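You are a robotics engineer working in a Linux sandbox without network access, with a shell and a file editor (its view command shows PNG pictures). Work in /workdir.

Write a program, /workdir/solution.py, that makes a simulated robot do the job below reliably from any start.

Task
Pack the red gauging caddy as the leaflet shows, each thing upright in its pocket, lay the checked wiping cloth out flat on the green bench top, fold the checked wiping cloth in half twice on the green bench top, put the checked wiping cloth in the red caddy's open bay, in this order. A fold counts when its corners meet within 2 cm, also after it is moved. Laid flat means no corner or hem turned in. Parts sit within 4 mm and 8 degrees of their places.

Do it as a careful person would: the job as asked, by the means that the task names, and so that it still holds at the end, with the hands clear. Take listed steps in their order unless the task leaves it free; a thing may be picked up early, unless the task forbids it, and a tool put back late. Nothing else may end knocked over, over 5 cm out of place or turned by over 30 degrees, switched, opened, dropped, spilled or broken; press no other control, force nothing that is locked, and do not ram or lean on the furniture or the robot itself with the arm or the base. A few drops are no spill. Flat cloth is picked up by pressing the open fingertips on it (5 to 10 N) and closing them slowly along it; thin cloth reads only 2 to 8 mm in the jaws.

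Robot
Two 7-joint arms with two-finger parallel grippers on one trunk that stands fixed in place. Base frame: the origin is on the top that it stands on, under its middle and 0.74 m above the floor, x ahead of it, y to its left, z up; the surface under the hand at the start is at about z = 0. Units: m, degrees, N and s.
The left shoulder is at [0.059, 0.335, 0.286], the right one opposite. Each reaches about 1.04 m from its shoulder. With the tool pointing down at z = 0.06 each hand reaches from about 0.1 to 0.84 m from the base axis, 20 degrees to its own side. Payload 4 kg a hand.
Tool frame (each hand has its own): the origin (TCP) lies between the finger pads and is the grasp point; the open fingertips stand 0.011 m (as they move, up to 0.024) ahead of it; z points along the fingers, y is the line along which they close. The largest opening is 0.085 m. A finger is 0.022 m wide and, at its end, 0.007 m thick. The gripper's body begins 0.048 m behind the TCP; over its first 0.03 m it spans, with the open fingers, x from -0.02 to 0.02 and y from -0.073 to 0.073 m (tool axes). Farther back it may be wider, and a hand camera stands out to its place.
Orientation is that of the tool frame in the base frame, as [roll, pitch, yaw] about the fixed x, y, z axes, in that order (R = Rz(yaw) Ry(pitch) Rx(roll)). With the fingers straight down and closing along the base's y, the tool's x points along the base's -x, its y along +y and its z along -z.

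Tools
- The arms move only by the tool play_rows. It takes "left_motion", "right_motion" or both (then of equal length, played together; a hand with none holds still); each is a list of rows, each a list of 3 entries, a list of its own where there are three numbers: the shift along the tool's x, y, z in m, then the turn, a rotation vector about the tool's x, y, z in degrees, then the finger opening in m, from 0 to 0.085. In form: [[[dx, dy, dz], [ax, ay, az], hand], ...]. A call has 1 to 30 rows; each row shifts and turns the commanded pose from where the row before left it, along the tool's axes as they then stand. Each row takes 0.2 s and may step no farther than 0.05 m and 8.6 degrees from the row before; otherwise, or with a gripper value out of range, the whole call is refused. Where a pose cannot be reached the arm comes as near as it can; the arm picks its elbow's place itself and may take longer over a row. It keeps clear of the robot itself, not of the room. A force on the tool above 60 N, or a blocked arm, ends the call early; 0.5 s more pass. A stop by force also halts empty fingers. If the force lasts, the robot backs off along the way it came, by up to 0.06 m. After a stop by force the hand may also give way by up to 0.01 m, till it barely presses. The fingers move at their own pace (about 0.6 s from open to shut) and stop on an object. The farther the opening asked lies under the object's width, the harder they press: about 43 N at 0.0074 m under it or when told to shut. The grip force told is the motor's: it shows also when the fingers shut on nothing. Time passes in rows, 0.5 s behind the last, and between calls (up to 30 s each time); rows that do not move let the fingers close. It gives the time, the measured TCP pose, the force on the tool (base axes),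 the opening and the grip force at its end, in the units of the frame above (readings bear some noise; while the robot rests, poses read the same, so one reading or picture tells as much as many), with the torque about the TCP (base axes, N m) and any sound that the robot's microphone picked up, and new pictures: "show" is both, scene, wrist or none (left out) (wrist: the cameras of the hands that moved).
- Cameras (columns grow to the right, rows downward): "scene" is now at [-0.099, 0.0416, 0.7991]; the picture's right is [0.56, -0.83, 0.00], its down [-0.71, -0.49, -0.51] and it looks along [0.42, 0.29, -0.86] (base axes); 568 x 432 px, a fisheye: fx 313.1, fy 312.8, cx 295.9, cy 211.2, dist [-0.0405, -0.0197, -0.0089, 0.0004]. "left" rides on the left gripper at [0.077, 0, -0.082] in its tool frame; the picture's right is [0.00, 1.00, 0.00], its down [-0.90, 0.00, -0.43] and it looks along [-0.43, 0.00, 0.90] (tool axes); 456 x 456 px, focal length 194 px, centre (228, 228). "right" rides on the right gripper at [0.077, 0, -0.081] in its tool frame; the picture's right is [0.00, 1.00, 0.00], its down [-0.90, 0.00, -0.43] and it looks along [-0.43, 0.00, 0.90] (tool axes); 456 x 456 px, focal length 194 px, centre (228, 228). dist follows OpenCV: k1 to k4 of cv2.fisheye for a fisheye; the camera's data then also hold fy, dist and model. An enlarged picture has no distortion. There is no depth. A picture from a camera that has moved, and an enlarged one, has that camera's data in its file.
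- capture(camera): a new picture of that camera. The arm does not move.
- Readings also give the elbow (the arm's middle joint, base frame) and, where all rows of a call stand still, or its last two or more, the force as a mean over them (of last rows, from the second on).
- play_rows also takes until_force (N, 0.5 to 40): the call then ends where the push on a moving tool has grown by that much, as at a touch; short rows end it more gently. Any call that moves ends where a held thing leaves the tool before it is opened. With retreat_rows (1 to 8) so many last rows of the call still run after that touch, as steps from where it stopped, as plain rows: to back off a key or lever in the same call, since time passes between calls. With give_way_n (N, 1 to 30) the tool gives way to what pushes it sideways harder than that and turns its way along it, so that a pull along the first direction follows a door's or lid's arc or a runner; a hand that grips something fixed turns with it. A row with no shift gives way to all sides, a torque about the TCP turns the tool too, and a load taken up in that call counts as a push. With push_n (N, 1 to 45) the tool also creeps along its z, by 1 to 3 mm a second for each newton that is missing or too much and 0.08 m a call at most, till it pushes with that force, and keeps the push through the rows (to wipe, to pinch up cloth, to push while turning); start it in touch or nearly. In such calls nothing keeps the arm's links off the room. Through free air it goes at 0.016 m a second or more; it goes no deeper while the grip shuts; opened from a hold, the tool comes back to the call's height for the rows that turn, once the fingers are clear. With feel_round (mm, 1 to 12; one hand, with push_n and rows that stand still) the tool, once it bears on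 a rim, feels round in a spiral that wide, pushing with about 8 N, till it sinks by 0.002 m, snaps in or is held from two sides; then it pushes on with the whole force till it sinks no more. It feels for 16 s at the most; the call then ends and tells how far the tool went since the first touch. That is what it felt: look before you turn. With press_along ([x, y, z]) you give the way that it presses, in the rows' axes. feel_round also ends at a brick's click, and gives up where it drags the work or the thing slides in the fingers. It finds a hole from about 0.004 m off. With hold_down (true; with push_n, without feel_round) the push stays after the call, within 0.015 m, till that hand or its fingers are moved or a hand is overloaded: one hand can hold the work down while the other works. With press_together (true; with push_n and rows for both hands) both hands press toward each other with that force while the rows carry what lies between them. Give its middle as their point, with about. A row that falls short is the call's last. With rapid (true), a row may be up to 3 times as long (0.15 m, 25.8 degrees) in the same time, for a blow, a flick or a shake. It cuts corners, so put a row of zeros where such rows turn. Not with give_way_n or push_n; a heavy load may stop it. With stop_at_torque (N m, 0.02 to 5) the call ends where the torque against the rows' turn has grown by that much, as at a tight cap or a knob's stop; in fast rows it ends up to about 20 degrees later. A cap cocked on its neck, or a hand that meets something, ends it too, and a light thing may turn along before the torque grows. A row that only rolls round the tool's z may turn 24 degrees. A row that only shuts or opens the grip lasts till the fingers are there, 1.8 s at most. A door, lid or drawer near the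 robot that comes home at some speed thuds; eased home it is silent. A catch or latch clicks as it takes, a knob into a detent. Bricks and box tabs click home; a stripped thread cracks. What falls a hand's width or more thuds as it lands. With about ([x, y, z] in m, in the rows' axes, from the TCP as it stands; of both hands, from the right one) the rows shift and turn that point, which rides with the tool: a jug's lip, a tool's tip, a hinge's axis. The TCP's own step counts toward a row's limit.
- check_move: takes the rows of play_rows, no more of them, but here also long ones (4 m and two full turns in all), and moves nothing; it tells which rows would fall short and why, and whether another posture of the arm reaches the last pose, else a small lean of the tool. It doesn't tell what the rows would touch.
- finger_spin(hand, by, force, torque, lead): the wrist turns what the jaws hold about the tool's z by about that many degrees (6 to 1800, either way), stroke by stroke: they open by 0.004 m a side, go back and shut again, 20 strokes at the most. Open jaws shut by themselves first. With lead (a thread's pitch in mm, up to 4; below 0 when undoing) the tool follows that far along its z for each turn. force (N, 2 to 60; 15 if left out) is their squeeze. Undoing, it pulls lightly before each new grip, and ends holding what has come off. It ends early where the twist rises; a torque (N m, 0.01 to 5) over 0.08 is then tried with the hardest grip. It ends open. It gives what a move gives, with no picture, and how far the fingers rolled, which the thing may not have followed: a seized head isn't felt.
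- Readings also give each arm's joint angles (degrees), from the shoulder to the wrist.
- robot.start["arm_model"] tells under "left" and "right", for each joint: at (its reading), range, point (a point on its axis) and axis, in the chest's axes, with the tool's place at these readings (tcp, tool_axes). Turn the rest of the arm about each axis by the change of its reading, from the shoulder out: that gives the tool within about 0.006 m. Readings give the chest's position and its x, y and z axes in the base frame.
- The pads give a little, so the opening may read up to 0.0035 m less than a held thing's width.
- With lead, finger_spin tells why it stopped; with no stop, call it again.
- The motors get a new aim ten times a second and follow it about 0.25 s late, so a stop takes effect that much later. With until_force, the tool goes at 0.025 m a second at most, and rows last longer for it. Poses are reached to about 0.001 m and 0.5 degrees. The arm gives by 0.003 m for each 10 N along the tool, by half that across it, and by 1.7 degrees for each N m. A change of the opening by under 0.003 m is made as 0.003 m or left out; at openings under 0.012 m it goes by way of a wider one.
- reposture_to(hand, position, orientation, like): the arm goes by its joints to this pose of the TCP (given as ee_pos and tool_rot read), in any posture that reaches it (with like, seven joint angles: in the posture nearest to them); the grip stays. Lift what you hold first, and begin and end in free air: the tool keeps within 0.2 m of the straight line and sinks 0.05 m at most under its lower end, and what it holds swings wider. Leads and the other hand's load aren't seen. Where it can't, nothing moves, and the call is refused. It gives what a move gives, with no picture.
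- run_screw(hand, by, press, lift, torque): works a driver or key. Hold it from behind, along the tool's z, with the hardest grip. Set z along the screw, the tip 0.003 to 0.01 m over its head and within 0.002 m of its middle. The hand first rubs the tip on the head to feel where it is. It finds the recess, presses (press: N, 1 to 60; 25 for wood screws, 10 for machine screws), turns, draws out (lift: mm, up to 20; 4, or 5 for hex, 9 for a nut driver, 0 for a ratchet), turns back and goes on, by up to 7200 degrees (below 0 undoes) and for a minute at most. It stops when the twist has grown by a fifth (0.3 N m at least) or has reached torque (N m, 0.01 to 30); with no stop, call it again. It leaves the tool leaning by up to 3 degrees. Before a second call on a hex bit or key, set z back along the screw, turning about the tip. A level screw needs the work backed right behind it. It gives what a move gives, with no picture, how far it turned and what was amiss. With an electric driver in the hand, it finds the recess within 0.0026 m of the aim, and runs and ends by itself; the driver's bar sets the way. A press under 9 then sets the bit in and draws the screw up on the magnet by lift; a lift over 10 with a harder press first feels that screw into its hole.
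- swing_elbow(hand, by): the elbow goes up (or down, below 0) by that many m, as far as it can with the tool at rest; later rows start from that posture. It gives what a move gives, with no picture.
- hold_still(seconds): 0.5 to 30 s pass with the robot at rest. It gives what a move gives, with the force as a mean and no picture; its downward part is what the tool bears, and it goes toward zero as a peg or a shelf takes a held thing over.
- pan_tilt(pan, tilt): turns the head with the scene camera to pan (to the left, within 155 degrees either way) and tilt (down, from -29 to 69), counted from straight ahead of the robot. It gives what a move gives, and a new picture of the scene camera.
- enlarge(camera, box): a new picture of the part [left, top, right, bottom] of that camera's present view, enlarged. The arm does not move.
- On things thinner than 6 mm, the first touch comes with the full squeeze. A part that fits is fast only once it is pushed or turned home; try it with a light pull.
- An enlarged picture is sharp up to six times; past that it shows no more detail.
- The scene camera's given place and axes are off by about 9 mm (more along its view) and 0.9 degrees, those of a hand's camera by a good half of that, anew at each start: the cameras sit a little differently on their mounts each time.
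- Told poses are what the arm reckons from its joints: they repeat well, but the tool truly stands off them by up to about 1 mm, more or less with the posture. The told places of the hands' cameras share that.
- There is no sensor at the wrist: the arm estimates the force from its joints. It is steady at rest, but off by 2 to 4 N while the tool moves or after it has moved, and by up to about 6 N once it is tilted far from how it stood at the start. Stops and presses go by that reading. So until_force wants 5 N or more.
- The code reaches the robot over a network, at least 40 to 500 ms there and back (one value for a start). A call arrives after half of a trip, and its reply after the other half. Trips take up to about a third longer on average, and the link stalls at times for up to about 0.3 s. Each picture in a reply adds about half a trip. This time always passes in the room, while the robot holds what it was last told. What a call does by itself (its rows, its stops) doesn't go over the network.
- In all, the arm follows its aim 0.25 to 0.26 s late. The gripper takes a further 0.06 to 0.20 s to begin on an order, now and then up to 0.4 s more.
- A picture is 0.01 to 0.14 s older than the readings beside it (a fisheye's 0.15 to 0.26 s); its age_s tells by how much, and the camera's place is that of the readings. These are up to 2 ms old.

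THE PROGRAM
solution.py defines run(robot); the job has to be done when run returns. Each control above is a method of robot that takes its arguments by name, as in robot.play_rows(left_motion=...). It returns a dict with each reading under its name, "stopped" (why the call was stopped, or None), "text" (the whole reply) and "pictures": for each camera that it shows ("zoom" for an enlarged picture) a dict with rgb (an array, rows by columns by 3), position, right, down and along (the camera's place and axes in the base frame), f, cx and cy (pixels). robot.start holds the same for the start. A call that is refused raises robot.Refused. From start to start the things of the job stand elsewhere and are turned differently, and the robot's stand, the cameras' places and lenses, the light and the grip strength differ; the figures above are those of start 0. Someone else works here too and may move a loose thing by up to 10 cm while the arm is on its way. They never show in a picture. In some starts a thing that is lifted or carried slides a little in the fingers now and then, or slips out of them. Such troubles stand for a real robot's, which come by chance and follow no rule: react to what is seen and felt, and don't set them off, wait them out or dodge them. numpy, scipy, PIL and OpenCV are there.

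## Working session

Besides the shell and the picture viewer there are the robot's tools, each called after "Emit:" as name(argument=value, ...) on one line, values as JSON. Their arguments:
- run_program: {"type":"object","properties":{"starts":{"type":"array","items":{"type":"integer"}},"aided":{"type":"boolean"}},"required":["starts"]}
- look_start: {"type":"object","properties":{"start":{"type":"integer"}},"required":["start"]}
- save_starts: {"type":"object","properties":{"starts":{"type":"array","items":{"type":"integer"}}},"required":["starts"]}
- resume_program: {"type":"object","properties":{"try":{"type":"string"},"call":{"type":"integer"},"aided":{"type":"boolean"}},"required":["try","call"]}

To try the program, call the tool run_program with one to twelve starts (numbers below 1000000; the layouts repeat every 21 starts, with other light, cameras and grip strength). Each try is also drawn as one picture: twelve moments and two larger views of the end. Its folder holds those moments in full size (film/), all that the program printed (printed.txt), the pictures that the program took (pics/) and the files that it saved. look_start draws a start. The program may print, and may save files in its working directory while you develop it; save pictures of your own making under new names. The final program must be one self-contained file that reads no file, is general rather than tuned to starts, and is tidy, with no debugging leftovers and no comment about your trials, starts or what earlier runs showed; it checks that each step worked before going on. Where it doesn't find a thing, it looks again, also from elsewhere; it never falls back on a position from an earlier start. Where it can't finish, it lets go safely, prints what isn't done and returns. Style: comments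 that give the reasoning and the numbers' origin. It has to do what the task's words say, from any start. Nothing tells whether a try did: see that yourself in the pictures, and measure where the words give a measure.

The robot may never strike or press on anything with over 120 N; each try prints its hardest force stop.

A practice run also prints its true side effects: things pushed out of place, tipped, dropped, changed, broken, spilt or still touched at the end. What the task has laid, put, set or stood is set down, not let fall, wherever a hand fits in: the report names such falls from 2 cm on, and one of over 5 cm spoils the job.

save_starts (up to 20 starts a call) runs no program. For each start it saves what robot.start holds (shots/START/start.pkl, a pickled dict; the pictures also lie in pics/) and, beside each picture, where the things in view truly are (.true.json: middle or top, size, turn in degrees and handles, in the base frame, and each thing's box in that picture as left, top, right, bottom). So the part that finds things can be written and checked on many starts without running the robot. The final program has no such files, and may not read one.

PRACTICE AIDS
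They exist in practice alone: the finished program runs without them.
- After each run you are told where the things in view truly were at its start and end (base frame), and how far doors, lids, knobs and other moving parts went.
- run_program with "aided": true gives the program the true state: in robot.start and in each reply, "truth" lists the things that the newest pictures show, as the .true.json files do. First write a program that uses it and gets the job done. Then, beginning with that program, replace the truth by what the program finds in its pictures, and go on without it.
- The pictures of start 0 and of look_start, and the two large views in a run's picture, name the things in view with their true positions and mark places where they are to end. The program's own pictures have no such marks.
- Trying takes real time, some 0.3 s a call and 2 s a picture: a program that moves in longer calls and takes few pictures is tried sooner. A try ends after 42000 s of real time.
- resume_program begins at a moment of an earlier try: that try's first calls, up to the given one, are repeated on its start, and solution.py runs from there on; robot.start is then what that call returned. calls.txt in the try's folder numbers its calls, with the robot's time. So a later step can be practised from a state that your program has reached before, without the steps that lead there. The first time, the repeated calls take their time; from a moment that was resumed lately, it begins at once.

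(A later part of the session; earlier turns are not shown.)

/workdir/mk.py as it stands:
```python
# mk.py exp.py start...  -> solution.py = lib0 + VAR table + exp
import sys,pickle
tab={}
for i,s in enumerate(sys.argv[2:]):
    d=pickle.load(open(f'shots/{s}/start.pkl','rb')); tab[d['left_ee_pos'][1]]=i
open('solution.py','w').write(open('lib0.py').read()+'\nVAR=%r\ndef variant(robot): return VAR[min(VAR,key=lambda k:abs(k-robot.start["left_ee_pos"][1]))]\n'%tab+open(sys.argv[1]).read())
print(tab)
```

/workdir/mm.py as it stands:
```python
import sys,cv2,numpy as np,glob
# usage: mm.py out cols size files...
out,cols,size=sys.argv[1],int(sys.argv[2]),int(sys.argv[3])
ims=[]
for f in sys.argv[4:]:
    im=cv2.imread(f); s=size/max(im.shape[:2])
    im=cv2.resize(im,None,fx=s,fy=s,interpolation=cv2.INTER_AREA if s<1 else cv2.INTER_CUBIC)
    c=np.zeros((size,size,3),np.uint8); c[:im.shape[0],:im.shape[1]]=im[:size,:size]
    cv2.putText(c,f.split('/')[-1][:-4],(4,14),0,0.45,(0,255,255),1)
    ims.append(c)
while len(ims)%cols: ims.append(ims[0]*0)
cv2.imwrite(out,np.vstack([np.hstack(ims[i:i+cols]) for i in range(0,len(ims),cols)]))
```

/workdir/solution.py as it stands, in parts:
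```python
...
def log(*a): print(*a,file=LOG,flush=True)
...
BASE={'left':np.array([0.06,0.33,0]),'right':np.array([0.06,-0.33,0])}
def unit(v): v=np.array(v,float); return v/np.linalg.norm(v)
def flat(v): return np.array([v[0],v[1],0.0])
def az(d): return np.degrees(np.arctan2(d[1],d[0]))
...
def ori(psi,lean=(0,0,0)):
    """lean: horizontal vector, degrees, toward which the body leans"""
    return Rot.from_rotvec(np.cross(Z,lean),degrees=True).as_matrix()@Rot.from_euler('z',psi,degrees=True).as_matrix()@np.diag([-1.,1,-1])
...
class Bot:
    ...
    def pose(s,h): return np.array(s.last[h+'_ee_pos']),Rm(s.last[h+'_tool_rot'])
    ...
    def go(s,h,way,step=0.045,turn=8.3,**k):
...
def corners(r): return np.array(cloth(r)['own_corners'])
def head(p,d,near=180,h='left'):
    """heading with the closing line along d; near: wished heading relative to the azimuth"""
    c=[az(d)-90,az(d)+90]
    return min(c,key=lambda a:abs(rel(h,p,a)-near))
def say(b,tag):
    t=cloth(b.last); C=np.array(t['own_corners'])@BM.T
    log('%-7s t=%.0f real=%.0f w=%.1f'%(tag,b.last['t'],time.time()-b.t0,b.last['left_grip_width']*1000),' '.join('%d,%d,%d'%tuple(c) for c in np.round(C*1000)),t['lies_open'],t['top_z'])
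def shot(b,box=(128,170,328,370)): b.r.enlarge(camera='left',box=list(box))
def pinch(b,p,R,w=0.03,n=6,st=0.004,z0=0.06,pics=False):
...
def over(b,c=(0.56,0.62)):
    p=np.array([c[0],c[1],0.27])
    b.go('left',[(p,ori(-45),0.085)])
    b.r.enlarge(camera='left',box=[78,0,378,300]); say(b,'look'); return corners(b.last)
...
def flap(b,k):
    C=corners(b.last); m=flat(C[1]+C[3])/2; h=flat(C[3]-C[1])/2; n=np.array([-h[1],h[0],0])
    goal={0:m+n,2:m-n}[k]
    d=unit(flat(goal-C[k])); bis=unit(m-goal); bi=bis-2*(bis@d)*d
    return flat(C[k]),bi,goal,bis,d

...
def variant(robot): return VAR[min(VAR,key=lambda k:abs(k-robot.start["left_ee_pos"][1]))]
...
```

```bash
cd /workdir; for s in 0 11 15 7 8 10 1 2; do R=$(ls -d runs/*_start$s | tail -1); echo $R; grep -v '^start\|^end' $R/log.txt | cut -c1-160; done
```

```text
runs/007_start0
variant (0.045, 6, 0.004, 0.012, 0)
  pinch w 0.045 n 6 st 0.004 touch 0.0024 end z 0.0260 F 6.1 -> 0.4 mm 
pinched t=8 real=71 w=0.4 844,136,1 641,169,8 890,-7,2 1015,-46,2 0.64 0.036
lifted  t=10 real=82 w=0.4 821,111,3 640,169,9 890,-7,2 1014,-47,1 0.65 0.037
  pinch w 0.045 n 6 st 0.004 touch 0.0021 end z 0.0261 F 5.8 -> 4.0 mm 
pinched t=22 real=196 w=4.0 822,116,3 644,156,16 867,-13,1 993,-65,2 0.62 0.033
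lifted  t=24 real=205 w=2.9 822,117,2 644,155,15 858,-11,27 983,-68,1 0.6 0.05
let go  t=28 real=238 w=39.6 791,38,2 659,153,19 769,-95,11 858,-171,2 0.57 0.03
look    t=30 real=244 w=85.1 791,38,2 659,153,19 769,-95,11 858,-171,2 0.57 0.03
runs/007_start11
variant (0.045, 10, 0.004, 0.012, 0)
  pinch w 0.045 n 10 st 0.004 touch 0.0023 end z 0.0259 F 10.0 -> 2.8 mm 
pinched t=12 real=119 w=2.8 842,118,1 641,154,8 889,-22,2 1013,-62,2 0.64 0.036
STOP stopped in row 2 (left hand): the held thing left the tool; the commanded pose is now the measured one
lifted  t=13 real=130 w=0.0 815,106,10 639,154,8 889,-22,2 1012,-63,1 0.68 0.03
let go  t=17 real=142 w=40.0 815,106,10 639,154,8 889,-22,2 1012,-63,1 0.68 0.03
  pinch w 0.045 n 10 st 0.004 touch 0.0018 end z 0.0259 F 10.8 -> 5.3 mm 
pinched t=28 real=246 w=5.3 820,103,8 646,145,16 870,-26,1 996,-81,2 0.61 0.041
lifted  t=30 real=261 w=2.8 820,103,9 646,145,16 857,-27,18 984,-84,1 0.6 0.048
let go  t=34 real=293 w=39.6 792,35,29 668,147,20 749,-104,5 848,-209,1 0.58 0.035
look    t=37 real=300 w=85.1 792,35,29 668,147,20 749,-104,5 848,-209,1 0.58 0.035
runs/007_start15
variant (0.045, 6, 0.012, 0.012, 0)
  pinch w 0.045 n 6 st 0.012 touch 0.0021 end z 0.0259 F 6.0 -> 2.0 mm 
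pinched t=15 real=106 w=2.0 841,126,1 639,137,8 907,-6,2 1034,-30,3 0.64 0.034
lifted  t=17 real=119 w=1.6 831,121,28 637,138,8 907,-6,2 1034,-30,1 0.68 0.034
let go  t=21 real=155 w=40.8 918,256,1 635,136,8 907,-6,2 1034,-30,1 0.78 0.021
  pinch w 0.045 n 6 st 0.012 touch 0.0021 end z 0.0260 F 5.8 -> 3.2 mm 
pinched t=36 real=252 w=3.2 921,253,1 641,125,16 885,-13,1 1016,-50,1 0.72 0.024
lifted  t=38 real=264 w=3.2 923,250,1 641,125,16 875,-16,21 1006,-57,2 0.7 0.047
let go  t=43 real=299 w=40.0 953,98,1 658,127,15 795,-115,19 879,-207,1 0.67 0.041
look    t=46 real=308 w=85.3 953,98,1 658,127,15 795,-115,20 879,-207,1 0.67 0.041
runs/007_start7
variant (0.03, 10, 0.004, 0.012, 0)
  pinch w 0.030 n 10 st 0.004 touch 0.0028 end z 0.0262 F 8.9 -> 0.0 mm 
pinched t=7 real=59 w=0.0 839,112,1 637,159,9 878,-30,2 998,-77,2 0.66 0.032
lifted  t=9 real=72 w=0.0 825,103,2 636,158,9 878,-29,2 998,-78,1 0.69 0.028
  pinch w 0.030 n 10 st 0.004 touch 0.0030 end z 0.0262 F 9.4 -> 0.0 mm 
pinched t=17 real=127 w=0.0 826,102,2 643,158,20 861,-32,1 999,-77,1 0.66 0.028
lifted  t=19 real=138 w=0.0 825,101,2 639,158,15 876,-30,2 1001,-77,1 0.68 0.028
look    t=21 real=148 w=84.9 825,101,2 639,158,15 876,-30,2 1001,-77,1 0.68 0.028
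runs/007_start8
variant (0.045, 8, 0.004, 0.002, 0)
  pinch w 0.045 n 8 st 0.004 touch 0.0022 end z 0.0259 F 9.5 -> 0.0 mm 
pinched t=12 real=85 w=0.0 821,120,1 617,119,8 891,-11,2 1020,-25,2 0.66 0.033
lifted  t=13 real=94 w=0.0 810,107,7 614,117,8 891,-11,2 1020,-27,1 0.69 0.027
  pinch w 0.045 n 8 st 0.004 touch 0.0021 end z 0.0267 F 10.4 -> 4.1 mm 
pinched t=24 real=167 w=4.1 817,100,6 625,99,15 873,-21,1 1003,-47,1 0.61 0.029
lifted  t=25 real=181 w=4.1 815,101,6 625,99,15 868,-20,28 989,-56,1 0.59 0.045
let go  t=30 real=221 w=40.1 783,3,16 642,98,12 783,-117,19 897,-155,1 0.53 0.031
look    t=32 real=228 w=85.2 783,3,16 642,98,12 783,-117,19 897,-155,1 0.53 0.031
runs/007_start10
variant (0.045, 8, 0.004, 0.035, 1)
  pinch w 0.045 n 8 st 0.004 touch 0.0027 end z 0.0261 F 8.0 -> 4.3 mm 
pinched t=14 real=115 w=4.3 843,130,22 663,193,8 900,16,2 1027,-11,1 0.65 0.025
lifted  t=15 real=126 w=4.1 839,130,50 665,195,7 899,21,2 1026,-1,1 0.63 0.05
let go  t=18 real=156 w=40.1 896,192,23 723,279,5 933,81,2 1054,37,1 0.66 0.028
  pinch w 0.045 n 8 st 0.004 touch 0.0026 end z 0.0267 F 7.2 -> 5.3 mm 
pinched t=31 real=255 w=5.3 891,190,16 723,278,7 932,82,23 1048,33,2 0.61 0.026
lifted  t=32 real=267 w=4.3 891,191,13 723,278,7 929,83,51 1037,29,2 0.59 0.051
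let go  t=36 real=297 w=40.8 845,132,9 735,285,8 827,28,29 940,-28,3 0.57 0.029
look    t=39 real=306 w=85.2 845,132,9 735,285,8 827,28,29 940,-28,3 0.57 0.029
runs/007_start1
variant (0.06, 8, 0.006, 0.005, 0)
  pinch w 0.060 n 8 st 0.006 touch 0.0023 end z 0.0264 F 7.8 -> 3.5 mm 
pinched t=16 real=136 w=3.5 810,168,1 612,173,8 879,29,4 1004,14,2 0.62 0.028
lifted  t=17 real=153 w=3.5 806,163,28 611,173,8 880,31,6 1003,22,1 0.62 0.056
let go  t=22 real=196 w=39.7 927,340,-58 649,250,8 916,103,3 1042,78,1 0.74 0.022
  pinch w 0.060 n 8 st 0.006 touch 0.0022 end z 0.0263 F 8.1 -> 3.5 mm 
pinched t=37 real=327 w=3.5 935,317,-64 658,232,16 891,95,1 1020,59,1 0.64 0.033
lifted  t=38 real=344 w=3.2 935,310,-67 657,233,15 882,95,25 1003,59,1 0.62 0.052
let go  t=43 real=399 w=40.3 954,213,1 658,227,15 808,6,12 897,-34,2 0.6 0.045
look    t=45 real=405 w=85.3 954,213,1 658,227,15 808,6,12 897,-34,2 0.6 0.045
runs/007_start2
variant None
drag    t=6 real=32 w=0.0 812,168,2 614,192,9 879,40,2 1005,6,1 0.69 0.028
drag    t=8 real=58 w=0.0 847,223,2 649,250,9 913,95,2 1039,62,1 0.69 0.028
up      t=9 real=69 w=0.0 846,223,2 649,250,9 913,95,2 1039,62,1 0.69 0.028
drag    t=14 real=104 w=0.0 819,178,2 643,262,11 847,42,2 965,-16,1 0.69 0.026
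drag    t=17 real=126 w=0.0 781,119,2 623,234,12 782,-11,1 901,-66,1 0.65 0.027
up      t=18 real=138 w=0.0 782,119,2 623,234,11 785,-18,2 897,-88,1 0.68 0.025
look    t=20 real=143 w=85.3 782,119,2 623,234,11 785,-18,2 897,-88,1 0.68 0.025
```

```bash
cd /workdir; F=""; for s in 0 15 7 10; do R=$(ls -d runs/*_start$s | tail -1); F="$F $(ls $R/pics/*zoom.png | head -6)"; done; python3 mm.py /tmp/a.png 6 300 $F
```

```text
(no output)
```

View /tmp/a.png

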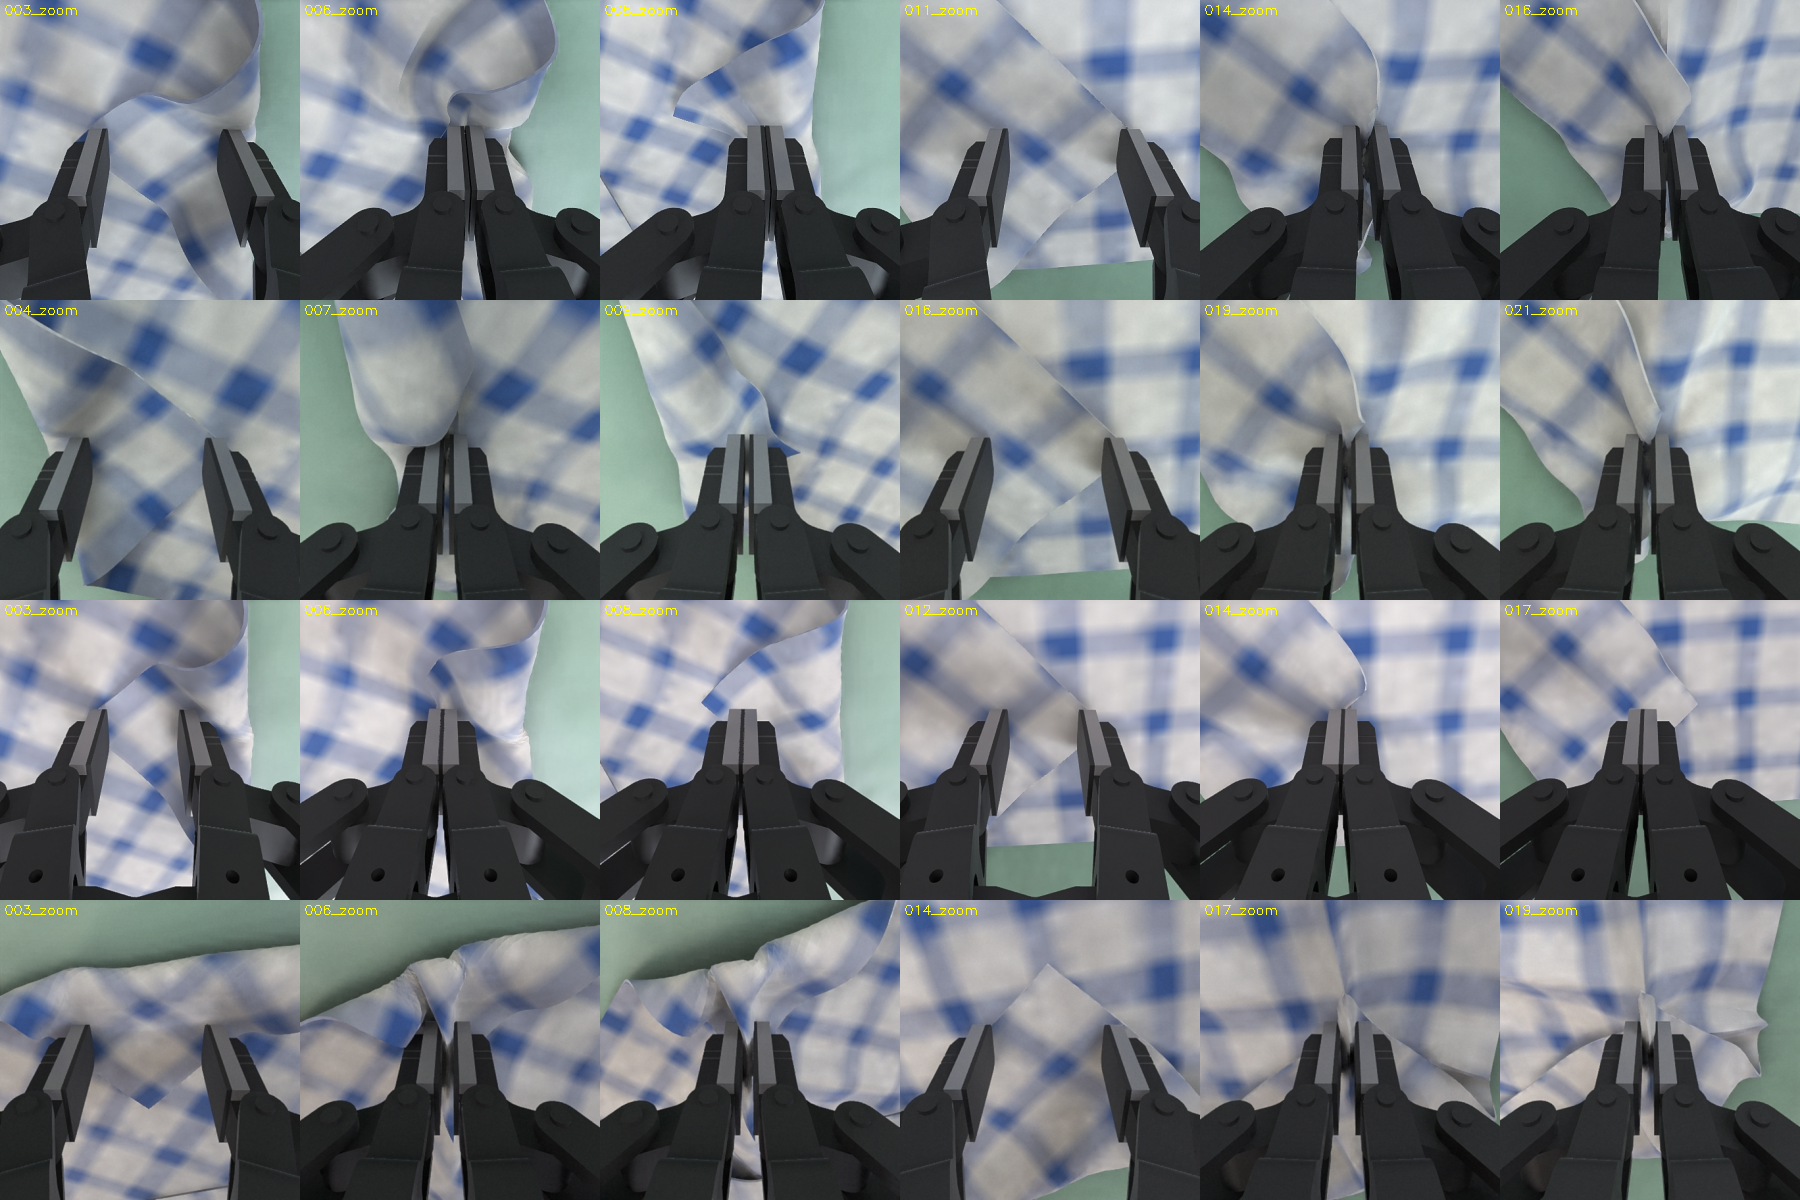

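```bash
cd /workdir
cat > e2.py <<'E'
def run(robot):
    b=Bot(robot); v=variant(robot); say(b,'start')
    if v<4:
        # a (along long hem), b (along short hem), angle from long hem, w
        P=[[(18,6,0,30),(25,6,0,30),(32,6,0,30),(18,14,0,30),(25,14,0,30),(22,0,0,30),(20,6,0,22)],
           [(6,18,90,30),(6,25,90,30),(6,32,90,30),(14,18,90,30),(14,25,90,30),(0,22,90,30),(6,20,90,22)],
           [(22,6,0,36),(6,22,90,36),(14,14,45,36),(21,21,45,36),(8,8,45,36),(25,25,45,30),(14,14,135,36)],
           [(12,12,0,30),(12,12,90,30),(12,12,135,30),(18,18,135,30),(10,45,90,30),(45,10,0,30),(12,40,0,24)]][v]
        for a,c2,th,w in P:
            C=corners(b.last); c=flat(C[2]); e1=unit(flat(C[1]-C[2])); e2=np.cross(Z,e1)
            p=c+e1*a/1000+e2*c2/1000; d=e1*np.cos(np.radians(th))+e2*np.sin(np.radians(th))
            R=ori(head(p,d,200)); w=w/1000
            pinch(b,p,R,w,6,0.009,z0=0.04); C1=corners(b.last)
            b.go('left',[(p+Z*0.065,R,0)],step=0.02); C2=corners(b.last); shot(b)
            log('TRY',(a,c2,th,w),'lifted w %.1f corner z %.0f moved %.0f; c3 moved %.0f, %.0f'%(b.last['left_grip_width']*1000,C2[2,2]*1000,np.linalg.norm(C1[2]-C[2])*1000,np.linalg.norm(C1[3]-C[3])*1000,np.linalg.norm(C2[3]-C[3])*1000),'t',b.last['t'],int(time.time()-b.t0))
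            b.go('left',[(p+Z*0.03,R,0),(p+Z*0.03,R,0.04),(p+Z*0.06,R,0.04)],step=0.02)
    elif v==4:
        for k in(0,0,0,2,2,2,2):
            c,bi,goal,bis,d=flap(b,k); 
            if k==2: C=corners(b.last); d=np.cross(Z,unit(flat(C[1]-C[2]))); 
            L=np.linalg.norm(goal-c)
            if L<0.03: continue
            p=c+bi*0.02+d*max(0,L/2-0.065); R=ori(head(p,d,200)); h=0.024+0.005
            b.go('left',[(p+Z*0.07,R,0),(p+Z*h,R,0)]); b.go('left',[(p+Z*h+d*0.12,R,0),(p+Z*0.07+d*0.13,R,0)],step=0.015); say(b,'stroke'); shot(b,(60,60,396,396))
    else:
        C=corners(b.last); p=flat(C[1]+C[3])/2; psi=az(p-BASE['left'])+290; R=ori(psi)
        b.go('left',[(p+Z*0.07,R,0.07),(p+Z*0.024,R,0.07)]); b.go('left',[(p+Z*0.012,R,0.07)],until_force=5.0)
        z=b.pose('left')[0][2]; q=p+Z*z+V*0.1+U*0.03
        b.go('left',[(q,R,0.07)],step=0.02,push_n=4); say(b,'shift')
        q=q+V*0.12
        b.go('left',[(q,R,0.07)],step=0.02,push_n=4); say(b,'edge'); shot(b,(0,0,456,456))
        q=q-V*0.17
        b.go('left',[(q,R,0.07)],step=0.02,push_n=4); say(b,'back'); shot(b,(0,0,456,456))
        R=ori(psi-170); b.go('left',[(q,R,0.07)],push_n=4); say(b,'turned'); shot(b,(0,0,456,456))
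        q=q+V*0.17
        b.go('left',[(q,R,0.07)],step=0.02,push_n=4); say(b,'edge'); shot(b,(0,0,456,456))
        q=q-V*0.2
        b.go('left',[(q,R,0.07)],step=0.02,push_n=4); say(b,'back'); shot(b,(0,0,456,456))
        b.go('left',[(q+Z*0.06,R,0.07)])
    over(b)
E
python3 mk.py e2.py 0 11 15 7 8 2
```

```text
{0.5481: 0, 0.5729: 1, 0.5835: 2, 0.5267: 3, 0.616: 4, 0.4714: 5}
```

Emit:
run_program(starts=[0,11,15,7,8,2], aided=true)

```text
start 0: the program ran to its end; ended at 74 s after 44 calls; force stops 0; side effects: none; picture: runs/008_start0/film.png
truly, at the start (base frame, m): dip bottle middle [0.298, 0.128, 0.048], turned -137.0 degrees; dip bottle middle [0.243, 0.079, 0.048], turned -117.0 degrees; dip tape middle [0.052, 0.214, 0.032], turned -108.0 degrees; water paste tub middle [0.218, -0.088, 0.026], turned 87.0 degrees; fuel paste tub middle [0.141, 0.153, 0.029], turned -145.0 degrees; dip weight middle [0.173, 0.233, 0.044], turned -79.0 degrees; safety torch middle [0.194, 0.035, 0.048], turned 150.0 degrees; cased thermometer middle [0.117, -0.018, 0.072], turned -135.0 degrees; checked wiping cloth middle [0.543, 0.629, 0.004], its own corners [[0.499, 0.669, 0.002], [0.331, 0.567, 0.014], [0.634, 0.62, 0.002], [0.751, 0.679, 0.001]], 69% lying open; green bench top top [0.403, 0.304, 0.0], turned -135.0 degrees; red caddy's open bay top [0.218, 0.425, 0.004], turned -135.0 degrees; leaflet middle [0.519, 0.106, 0.133], turned -142.0 degrees; gauging caddy middle [0.269, 0.375, 0.019], turned -135.0 degrees
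truly, at the end (base frame, m): dip bottle middle [0.298, 0.128, 0.048], turned -137.0 degrees; dip bottle middle [0.243, 0.079, 0.048], turned -117.0 degrees; dip tape middle [0.052, 0.214, 0.032], turned -108.0 degrees; water paste tub middle [0.218, -0.088, 0.026], turned 87.0 degrees; fuel paste tub middle [0.141, 0.153, 0.029], turned -145.0 degrees; dip weight middle [0.173, 0.233, 0.044], turned -79.0 degrees; safety torch middle [0.194, 0.035, 0.048], turned 150.0 degrees; cased thermometer middle [0.117, -0.018, 0.072], turned -135.0 degrees; checked wiping cloth middle [0.582, 0.623, 0.008], its own corners [[0.548, 0.664, 0.002], [0.399, 0.536, 0.012], [0.655, 0.631, 0.002], [0.729, 0.618, 0.001]], 54% lying open; green bench top top [0.403, 0.304, 0.0], turned -135.0 degrees; red caddy's open bay top [0.218, 0.425, 0.004], turned -135.0 degrees; leaflet middle [0.519, 0.106, 0.133], turned -142.0 degrees; gauging caddy middle [0.269, 0.375, 0.019], turned -135.0 degrees

start 11: the program ran to its end; ended at 91 s after 44 calls; force stops 0; side effects: none; picture: runs/008_start11/film.png
truly, at the start (base frame, m): dip bottle middle [0.293, 0.136, 0.048], turned 113.0 degrees; dip bottle middle [0.033, 0.1, 0.048], turned -54.0 degrees; dip tape middle [0.269, 0.01, 0.032], turned 86.0 degrees; water paste tub middle [0.119, 0.221, 0.026], turned -74.0 degrees; fuel paste tub middle [0.194, 0.11, 0.029], turned 120.0 degrees; dip weight middle [0.218, 0.171, 0.044], turned 165.0 degrees; safety torch middle [0.227, -0.073, 0.048], turned 21.0 degrees; cased thermometer middle [0.117, -0.018, 0.072], turned -135.0 degrees; checked wiping cloth middle [0.553, 0.616, 0.004], its own corners [[0.51, 0.656, 0.002], [0.341, 0.554, 0.014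], [0.644, 0.607, 0.002], [0.761, 0.666, 0.001]], 69% lying open; green bench top top [0.403, 0.304, 0.0], turned -135.0 degrees; red caddy's open bay top [0.218, 0.425, 0.004], turned -135.0 degrees; leaflet middle [0.563, 0.16, 0.133], turned -132.0 degrees; gauging caddy middle [0.269, 0.375, 0.019], turned -135.0 degrees
truly, at the end (base frame, m): dip bottle middle [0.293, 0.136, 0.048], turned 113.0 degrees; dip bottle middle [0.033, 0.1, 0.048], turned -54.0 degrees; dip tape middle [0.269, 0.01, 0.032], turned 86.0 degrees; water paste tub middle [0.119, 0.221, 0.026], turned -74.0 degrees; fuel paste tub middle [0.194, 0.11, 0.029], turned 120.0 degrees; dip weight middle [0.218, 0.171, 0.044], turned 165.0 degrees; safety torch middle [0.227, -0.073, 0.048], turned 21.0 degrees; cased thermometer middle [0.117, -0.018, 0.072], turned -135.0 degrees; checked wiping cloth middle [0.572, 0.61, 0.004], its own corners [[0.528, 0.646, 0.002], [0.378, 0.622, 0.001], [0.67, 0.578, 0.002], [0.776, 0.646, 0.001]], 63% lying open; green bench top top [0.403, 0.304, 0.0], turned -135.0 degrees; red caddy's open bay top [0.218, 0.425, 0.004], turned -135.0 degrees; leaflet middle [0.563, 0.16, 0.133], turned -132.0 degrees

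start 15: the program ran to its end; ended at 82 s after 44 calls; force stops 0; side effects: none; picture: runs/008_start15/film.png
truly, at the start (base frame, m): dip bottle middle [0.144, 0.283, 0.048], turned -111.0 degrees; dip bottle middle [0.151, -0.139, 0.048], turned 76.0 degrees; dip tape middle [0.057, 0.176, 0.032], turned -18.0 degrees; water paste tub middle [0.194, 0.19, 0.026], turned 51.0 degrees; fuel paste tub middle [0.253, -0.045, 0.029], turned 27.0 degrees; dip weight middle [0.279, 0.136, 0.044], turned 41.0 degrees; safety torch middle [0.202, 0.045, 0.048], turned 47.0 degrees; cased thermometer middle [0.117, -0.018, 0.072], turned -135.0 degrees; checked wiping cloth middle [0.554, 0.628, 0.004], its own corners [[0.506, 0.661, 0.002], [0.352, 0.539, 0.014], [0.646, 0.632, 0.002], [0.754, 0.705, 0.001]], 70% lying open; green bench top top [0.403, 0.304, 0.0], turned -135.0 degrees; red caddy's open bay top [0.218, 0.425, 0.004], turned -135.0 degrees; leaflet middle [0.514, 0.101, 0.133], turned -138.0 degrees; gauging caddy middle [0.269, 0.375, 0.019], turned -135.0 degrees
truly, at the end (base frame, m): dip bottle middle [0.144, 0.283, 0.048], turned -111.0 degrees; dip bottle middle [0.151, -0.139, 0.048], turned 76.0 degrees; dip tape middle [0.057, 0.176, 0.032], turned -18.0 degrees; water paste tub middle [0.194, 0.19, 0.026], turned 51.0 degrees; fuel paste tub middle [0.253, -0.045, 0.029], turned 27.0 degrees; dip weight middle [0.279, 0.136, 0.044], turned 41.0 degrees; safety torch middle [0.202, 0.045, 0.048], turned 47.0 degrees; cased thermometer middle [0.117, -0.018, 0.072], turned -135.0 degrees; checked wiping cloth middle [0.582, 0.63, 0.004], its own corners [[0.533, 0.661, 0.002], [0.387, 0.58, 0.019], [0.689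, 0.624, 0.013], [0.775, 0.703, 0.001]], 66% lying open; green bench top top [0.403, 0.304, 0.0], turned -135.0 degrees; red caddy's open bay top [0.218, 0.425, 0.004], turned -135.0 degrees; leaflet middle [0.514, 0.101, 0.133], turned -138.0 degrees; gauging caddy middle [0.269, 0.375, 0.019], turned -135.0 degrees

start 7: the program ran to its end; ended at 86 s after 44 calls; force stops 0; side effects: none; picture: runs/008_start7/film.png
truly, at the start (base frame, m): dip bottle middle [0.259, -0.035, 0.048], turned -109.0 degrees; dip bottle middle [0.255, 0.146, 0.048], turned -64.0 degrees; dip tape middle [0.148, 0.112, 0.032], turned 62.0 degrees; water paste tub middle [0.146, 0.254, 0.026], turned 67.0 degrees; fuel paste tub middle [0.168, -0.101, 0.029], turned 146.0 degrees; dip weight middle [0.194, 0.207, 0.044], turned -14.0 degrees; safety torch middle [0.089, 0.192, 0.048], turned 79.0 degrees; cased thermometer middle [0.117, -0.018, 0.072], turned -135.0 degrees; checked wiping cloth middle [0.55, 0.611, 0.004], its own corners [[0.509, 0.653, 0.002], [0.335, 0.559, 0.014], [0.64, 0.598, 0.002], [0.76, 0.651, 0.001]], 70% lying open; green bench top top [0.403, 0.304, 0.0], turned -135.0 degrees; red caddy's open bay top [0.218, 0.425, 0.004], turned -135.0 degrees; leaflet middle [0.484, 0.115, 0.133], turned -130.0 degrees; gauging caddy middle [0.269, 0.375, 0.019], turned -135.0 degrees
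truly, at the end (base frame, m): dip bottle middle [0.259, -0.035, 0.048], turned -109.0 degrees; dip bottle middle [0.255, 0.146, 0.048], turned -64.0 degrees; dip tape middle [0.148, 0.112, 0.032], turned 62.0 degrees; water paste tub middle [0.146, 0.254, 0.026], turned 67.0 degrees; fuel paste tub middle [0.168, -0.101, 0.029], turned 146.0 degrees; dip weight middle [0.194, 0.207, 0.044], turned -14.0 degrees; safety torch middle [0.089, 0.192, 0.048], turned 79.0 degrees; cased thermometer middle [0.117, -0.018, 0.072], turned -135.0 degrees; checked wiping cloth middle [0.564, 0.597, 0.005], its own corners [[0.532, 0.643, 0.002], [0.357, 0.542, 0.008], [0.613, 0.585, 0.005], [0.77, 0.639, 0.001]], 69% lying open; green bench top top [0.403, 0.304, 0.0], turned -135.0 degrees; red caddy's open bay top [0.218, 0.425, 0.004], turned -135.0 degrees; leaflet middle [0.484, 0.115, 0.133], turned -130.0 degrees; gauging caddy middle [0.269, 0.375, 0.019], turned -135.0 degrees

start 8: the program ran to its end; ended at 37 s after 17 calls; force stops 0; side effects: none; picture: runs/008_start8/film.png
truly, at the start (base frame, m): dip bottle middle [0.221, -0.088, 0.048], turned 107.0 degrees; dip bottle middle [0.236, 0.177, 0.048], turned -45.0 degrees; dip tape middle [0.093, 0.098, 0.032], turned -76.0 degrees; water paste tub middle [0.053, 0.197, 0.026], turned 164.0 degrees; fuel paste tub middle [0.167, 0.083, 0.029], turned 156.0 degrees; dip weight middle [0.187, 0.143, 0.044], turned -135.0 degrees; safety torch middle [0.299, 0.118, 0.048], turned 141.0 degrees; cased thermometer middle [0.117, -0.018, 0.072], turned -135.0 degrees; checked wiping cloth middle [0.547, 0.611, 0.004], its own corners [[0.497, 0.641, 0.002], [0.351, 0.508, 0.014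], [0.639, 0.62, 0.002], [0.742, 0.7, 0.001]], 70% lying open; green bench top top [0.403, 0.304, 0.0], turned -135.0 degrees; red caddy's open bay top [0.218, 0.425, 0.004], turned -135.0 degrees; leaflet middle [0.462, 0.079, 0.133], turned -138.0 degrees; gauging caddy middle [0.269, 0.375, 0.019], turned -135.0 degrees
truly, at the end (base frame, m): dip bottle middle [0.221, -0.088, 0.048], turned 107.0 degrees; dip bottle middle [0.236, 0.177, 0.048], turned -45.0 degrees; dip tape middle [0.093, 0.098, 0.032], turned -76.0 degrees; water paste tub middle [0.053, 0.197, 0.026], turned 164.0 degrees; fuel paste tub middle [0.167, 0.083, 0.029], turned 156.0 degrees; dip weight middle [0.187, 0.143, 0.044], turned -135.0 degrees; safety torch middle [0.299, 0.118, 0.048], turned 141.0 degrees; cased thermometer middle [0.117, -0.018, 0.072], turned -135.0 degrees; checked wiping cloth middle [0.565, 0.565, 0.002], its own corners [[0.506, 0.771, 0.001], [0.38, 0.572, 0.002], [0.672, 0.444, 0.003], [0.773, 0.612, 0.001]], 81% lying open; green bench top top [0.403, 0.304, 0.0], turned -135.0 degrees; red caddy's open bay top [0.218, 0.425, 0.004], turned -135.0 degrees; leaflet middle [0.462, 0.079, 0.133], turned -138.0 degrees; gauging caddy middle [0.269, 0.375, 0.019], turned -135.0 degrees

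start 2: the program ran to its end; ended at 27 s after 16 calls; force stops 0; side effects: none; picture: runs/008_start2/film.png
truly, at the start (base frame, m): dip bottle middle [0.305, 0.135, 0.048], turned -130.0 degrees; dip bottle middle [0.101, 0.233, 0.048], turned -79.0 degrees; dip tape middle [0.121, 0.073, 0.032], turned 85.0 degrees; water paste tub middle [0.2, 0.139, 0.026], turned 61.0 degrees; fuel paste tub middle [0.194, 0.004, 0.029], turned -86.0 degrees; dip weight middle [0.23, 0.082, 0.044], turned 33.0 degrees; safety torch middle [0.261, -0.026, 0.048], turned 18.0 degrees; cased thermometer middle [0.117, -0.018, 0.072], turned -135.0 degrees; checked wiping cloth middle [0.519, 0.596, 0.004], its own corners [[0.47, 0.629, 0.002], [0.317, 0.506, 0.014], [0.61, 0.599, 0.002], [0.719, 0.673, 0.001]], 69% lying open; green bench top top [0.403, 0.304, 0.0], turned -135.0 degrees; red caddy's open bay top [0.218, 0.425, 0.004], turned -135.0 degrees; leaflet middle [0.489, 0.114, 0.133], turned -136.0 degrees; gauging caddy middle [0.269, 0.375, 0.019], turned -135.0 degrees
truly, at the end (base frame, m): dip bottle middle [0.305, 0.135, 0.048], turned -130.0 degrees; dip bottle middle [0.101, 0.233, 0.048], turned -79.0 degrees; dip tape middle [0.121, 0.073, 0.032], turned 85.0 degrees; water paste tub middle [0.2, 0.139, 0.026], turned 61.0 degrees; fuel paste tub middle [0.194, 0.004, 0.029], turned -86.0 degrees; dip weight middle [0.23, 0.082, 0.044], turned 33.0 degrees; safety torch middle [0.261, -0.026, 0.048], turned 18.0 degrees; cased thermometer middle [0.117, -0.018, 0.072], turned -135.0 degrees; checked wiping cloth middle [0.549, 0.65, 0.005], its own corners [[0.734, 0.666, 0.001], [0.659, 0.758, 0.004], [0.454, 0.587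, 0.016], [0.488, 0.464, 0.001]], 62% lying open; green bench top top [0.403, 0.304, 0.0], turned -135.0 degrees; red caddy's open bay top [0.218, 0.425, 0.004], turned -135.0 degrees; leaflet middle [0.489, 0.114, 0.133], turned -136.0 degrees; gauging caddy middle [0.269, 0.375, 0.019], turned -135.0 degrees
```

```bash
cd /workdir; for s in 0 11 15 7 8 2; do R=$(ls -d runs/*_start$s | tail -1); echo $R; grep -v '^start\|^end\|  pinch' $R/log.txt | cut -c1-160; done
```

```text
runs/008_start0
TRY (18, 6, 0, 0.03) lifted w 3.2 corner z 35 moved 15; c3 moved 13, 31 t 12.0 83
TRY (25, 6, 0, 0.03) lifted w 4.0 corner z 23 moved 7; c3 moved 10, 30 t 25.7 193
TRY (32, 6, 0, 0.03) lifted w 3.6 corner z 24 moved 13; c3 moved 13, 35 t 38.2 311
TRY (18, 14, 0, 0.03) lifted w 3.6 corner z 27 moved 4; c3 moved 2, 13 t 46.5 394
TRY (25, 14, 0, 0.03) lifted w 4.0 corner z 27 moved 10; c3 moved 13, 20 t 54.6 485
TRY (22, 0, 0, 0.03) lifted w 3.6 corner z 29 moved 8; c3 moved 7, 14 t 63.1 585
TRY (20, 6, 0, 0.022) lifted w 8.5 corner z 34 moved 4; c3 moved 3, 14 t 70.2 662
look    t=74 real=688 w=85.1 857,82,2 661,97,12 909,-17,2 952,-78,1 0.54 0.031
runs/008_start11
TRY (6, 18, 90, 0.03) lifted w 2.8 corner z 35 moved 17; c3 moved 3, 2 t 14.5 83
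TRY (6, 25, 90, 0.03) lifted w 2.1 corner z 19 moved 3; c3 moved 7, 4 t 27.2 183
TRY (6, 32, 90, 0.03) lifted w 2.8 corner z 20 moved 13; c3 moved 6, 10 t 39.8 280
TRY (14, 18, 90, 0.03) lifted w 2.1 corner z 11 moved 14; c3 moved 1, 2 t 52.9 399
TRY (14, 25, 90, 0.03) lifted w 2.3 corner z 18 moved 20; c3 moved 15, 14 t 66.8 556
TRY (0, 22, 90, 0.03) lifted w 1.2 corner z 8 moved 4; c3 moved 1, 4 t 75.3 635
TRY (6, 20, 90, 0.022) lifted w 0.0 corner z 2 moved 10; c3 moved 10, 8 t 84.0 715
look    t=90 real=742 w=84.9 830,83,2 707,173,1 882,-65,2 1006,-92,1 0.63 0.025
runs/008_start15
TRY (22, 6, 0, 0.036) lifted w 2.7 corner z 35 moved 18; c3 moved 20, 35 t 8.6 55
TRY (6, 22, 90, 0.036) lifted w 2.4 corner z 34 moved 24; c3 moved 12, 6 t 20.6 132
TRY (14, 14, 45, 0.036) lifted w 2.0 corner z 32 moved 14; c3 moved 6, 1 t 31.3 198
TRY (21, 21, 45, 0.036) lifted w 2.4 corner z 27 moved 18; c3 moved 6, 6 t 41.1 274
TRY (8, 8, 45, 0.036) lifted w 2.4 corner z 50 moved 12; c3 moved 10, 10 t 50.2 356
TRY (25, 25, 45, 0.03) lifted w 0.4 corner z 5 moved 11; c3 moved 3, 2 t 64.1 521
TRY (14, 14, 135, 0.036) lifted w 2.4 corner z 48 moved 6; c3 moved 25, 16 t 76.1 616
look    t=82 real=645 w=85.3 844,91,2 684,136,19 928,-46,13 1045,-51,1 0.66 0.024
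runs/008_start7
TRY (12, 12, 0, 0.03) lifted w 2.1 corner z 41 moved 11; c3 moved 5, 5 t 8.8 44
TRY (12, 12, 90, 0.03) lifted w 1.6 corner z 26 moved 17; c3 moved 7, 6 t 19.9 100
TRY (12, 12, 135, 0.03) lifted w 3.2 corner z 45 moved 14; c3 moved 4, 4 t 34.8 205
TRY (18, 18, 135, 0.03) lifted w 2.8 corner z 34 moved 14; c3 moved 4, 4 t 48.5 337
TRY (10, 45, 90, 0.03) lifted w 1.6 corner z 41 moved 9; c3 moved 9, 9 t 59.4 424
TRY (45, 10, 0, 0.03) lifted w 2.1 corner z 23 moved 13; c3 moved 10, 12 t 71.2 534
TRY (12, 40, 0, 0.024) lifted w 0.5 corner z 40 moved 10; c3 moved 5, 4 t 80.3 626
look    t=86 real=658 w=85.1 831,78,2 636,131,8 847,-20,5 996,-93,1 0.69 0.025
runs/008_start8
stroke  t=8 real=32 w=0.0 891,260,1 614,127,9 893,-2,2 1022,-23,1 0.78 0.021
stroke  t=14 real=60 w=0.0 890,256,1 659,153,7 880,-75,2 1026,-22,1 0.8 0.018
stroke  t=20 real=87 w=0.0 890,256,1 670,156,3 859,-100,3 1026,-22,1 0.82 0.017
stroke  t=26 real=106 w=0.0 890,256,1 670,156,3 859,-100,3 1026,-22,1 0.82 0.017
stroke  t=32 real=135 w=0.0 903,187,1 673,136,2 789,-161,3 979,-114,1 0.81 0.016
look    t=36 real=149 w=85.2 903,187,1 673,136,2 789,-161,3 979,-114,1 0.81 0.016
runs/008_start2
shift   t=5 real=22 w=70.8 820,195,2 633,258,9 863,59,2 977,-2,1 0.68 0.026
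edge    t=7 real=39 w=70.8 877,338,-101 670,320,-101 858,175,2 967,109,3 0.48 0.022
back    t=10 real=57 w=70.8 772,279,2 677,227,10 880,89,2 1010,103,1 0.66 0.026
turned  t=15 real=97 w=70.8 1021,31,1 995,158,5 744,93,6 709,-36,1 0.59 0.037
edge    t=18 real=119 w=70.8 964,71,1 996,223,5 739,265,6 659,143,1 0.69 0.023
back    t=21 real=139 w=71.3 990,-48,1 1002,70,4 736,94,16 673,-17,1 0.62 0.026
look    t=27 real=158 w=85.3 990,-48,1 1002,70,4 736,94,16 673,-17,1 0.62 0.026
```

```bash
cd /workdir
F="$(ls runs/008_start8/pics/*zoom.png) $(ls runs/008_start2/pics/*zoom.png | tail -6) $(ls runs/008_start15/pics/*zoom.png | head -6) $(ls runs/008_start7/pics/*zoom.png | head -6)"; python3 mm.py /tmp/a.png 6 280 $F
```

```text
(no output)
```

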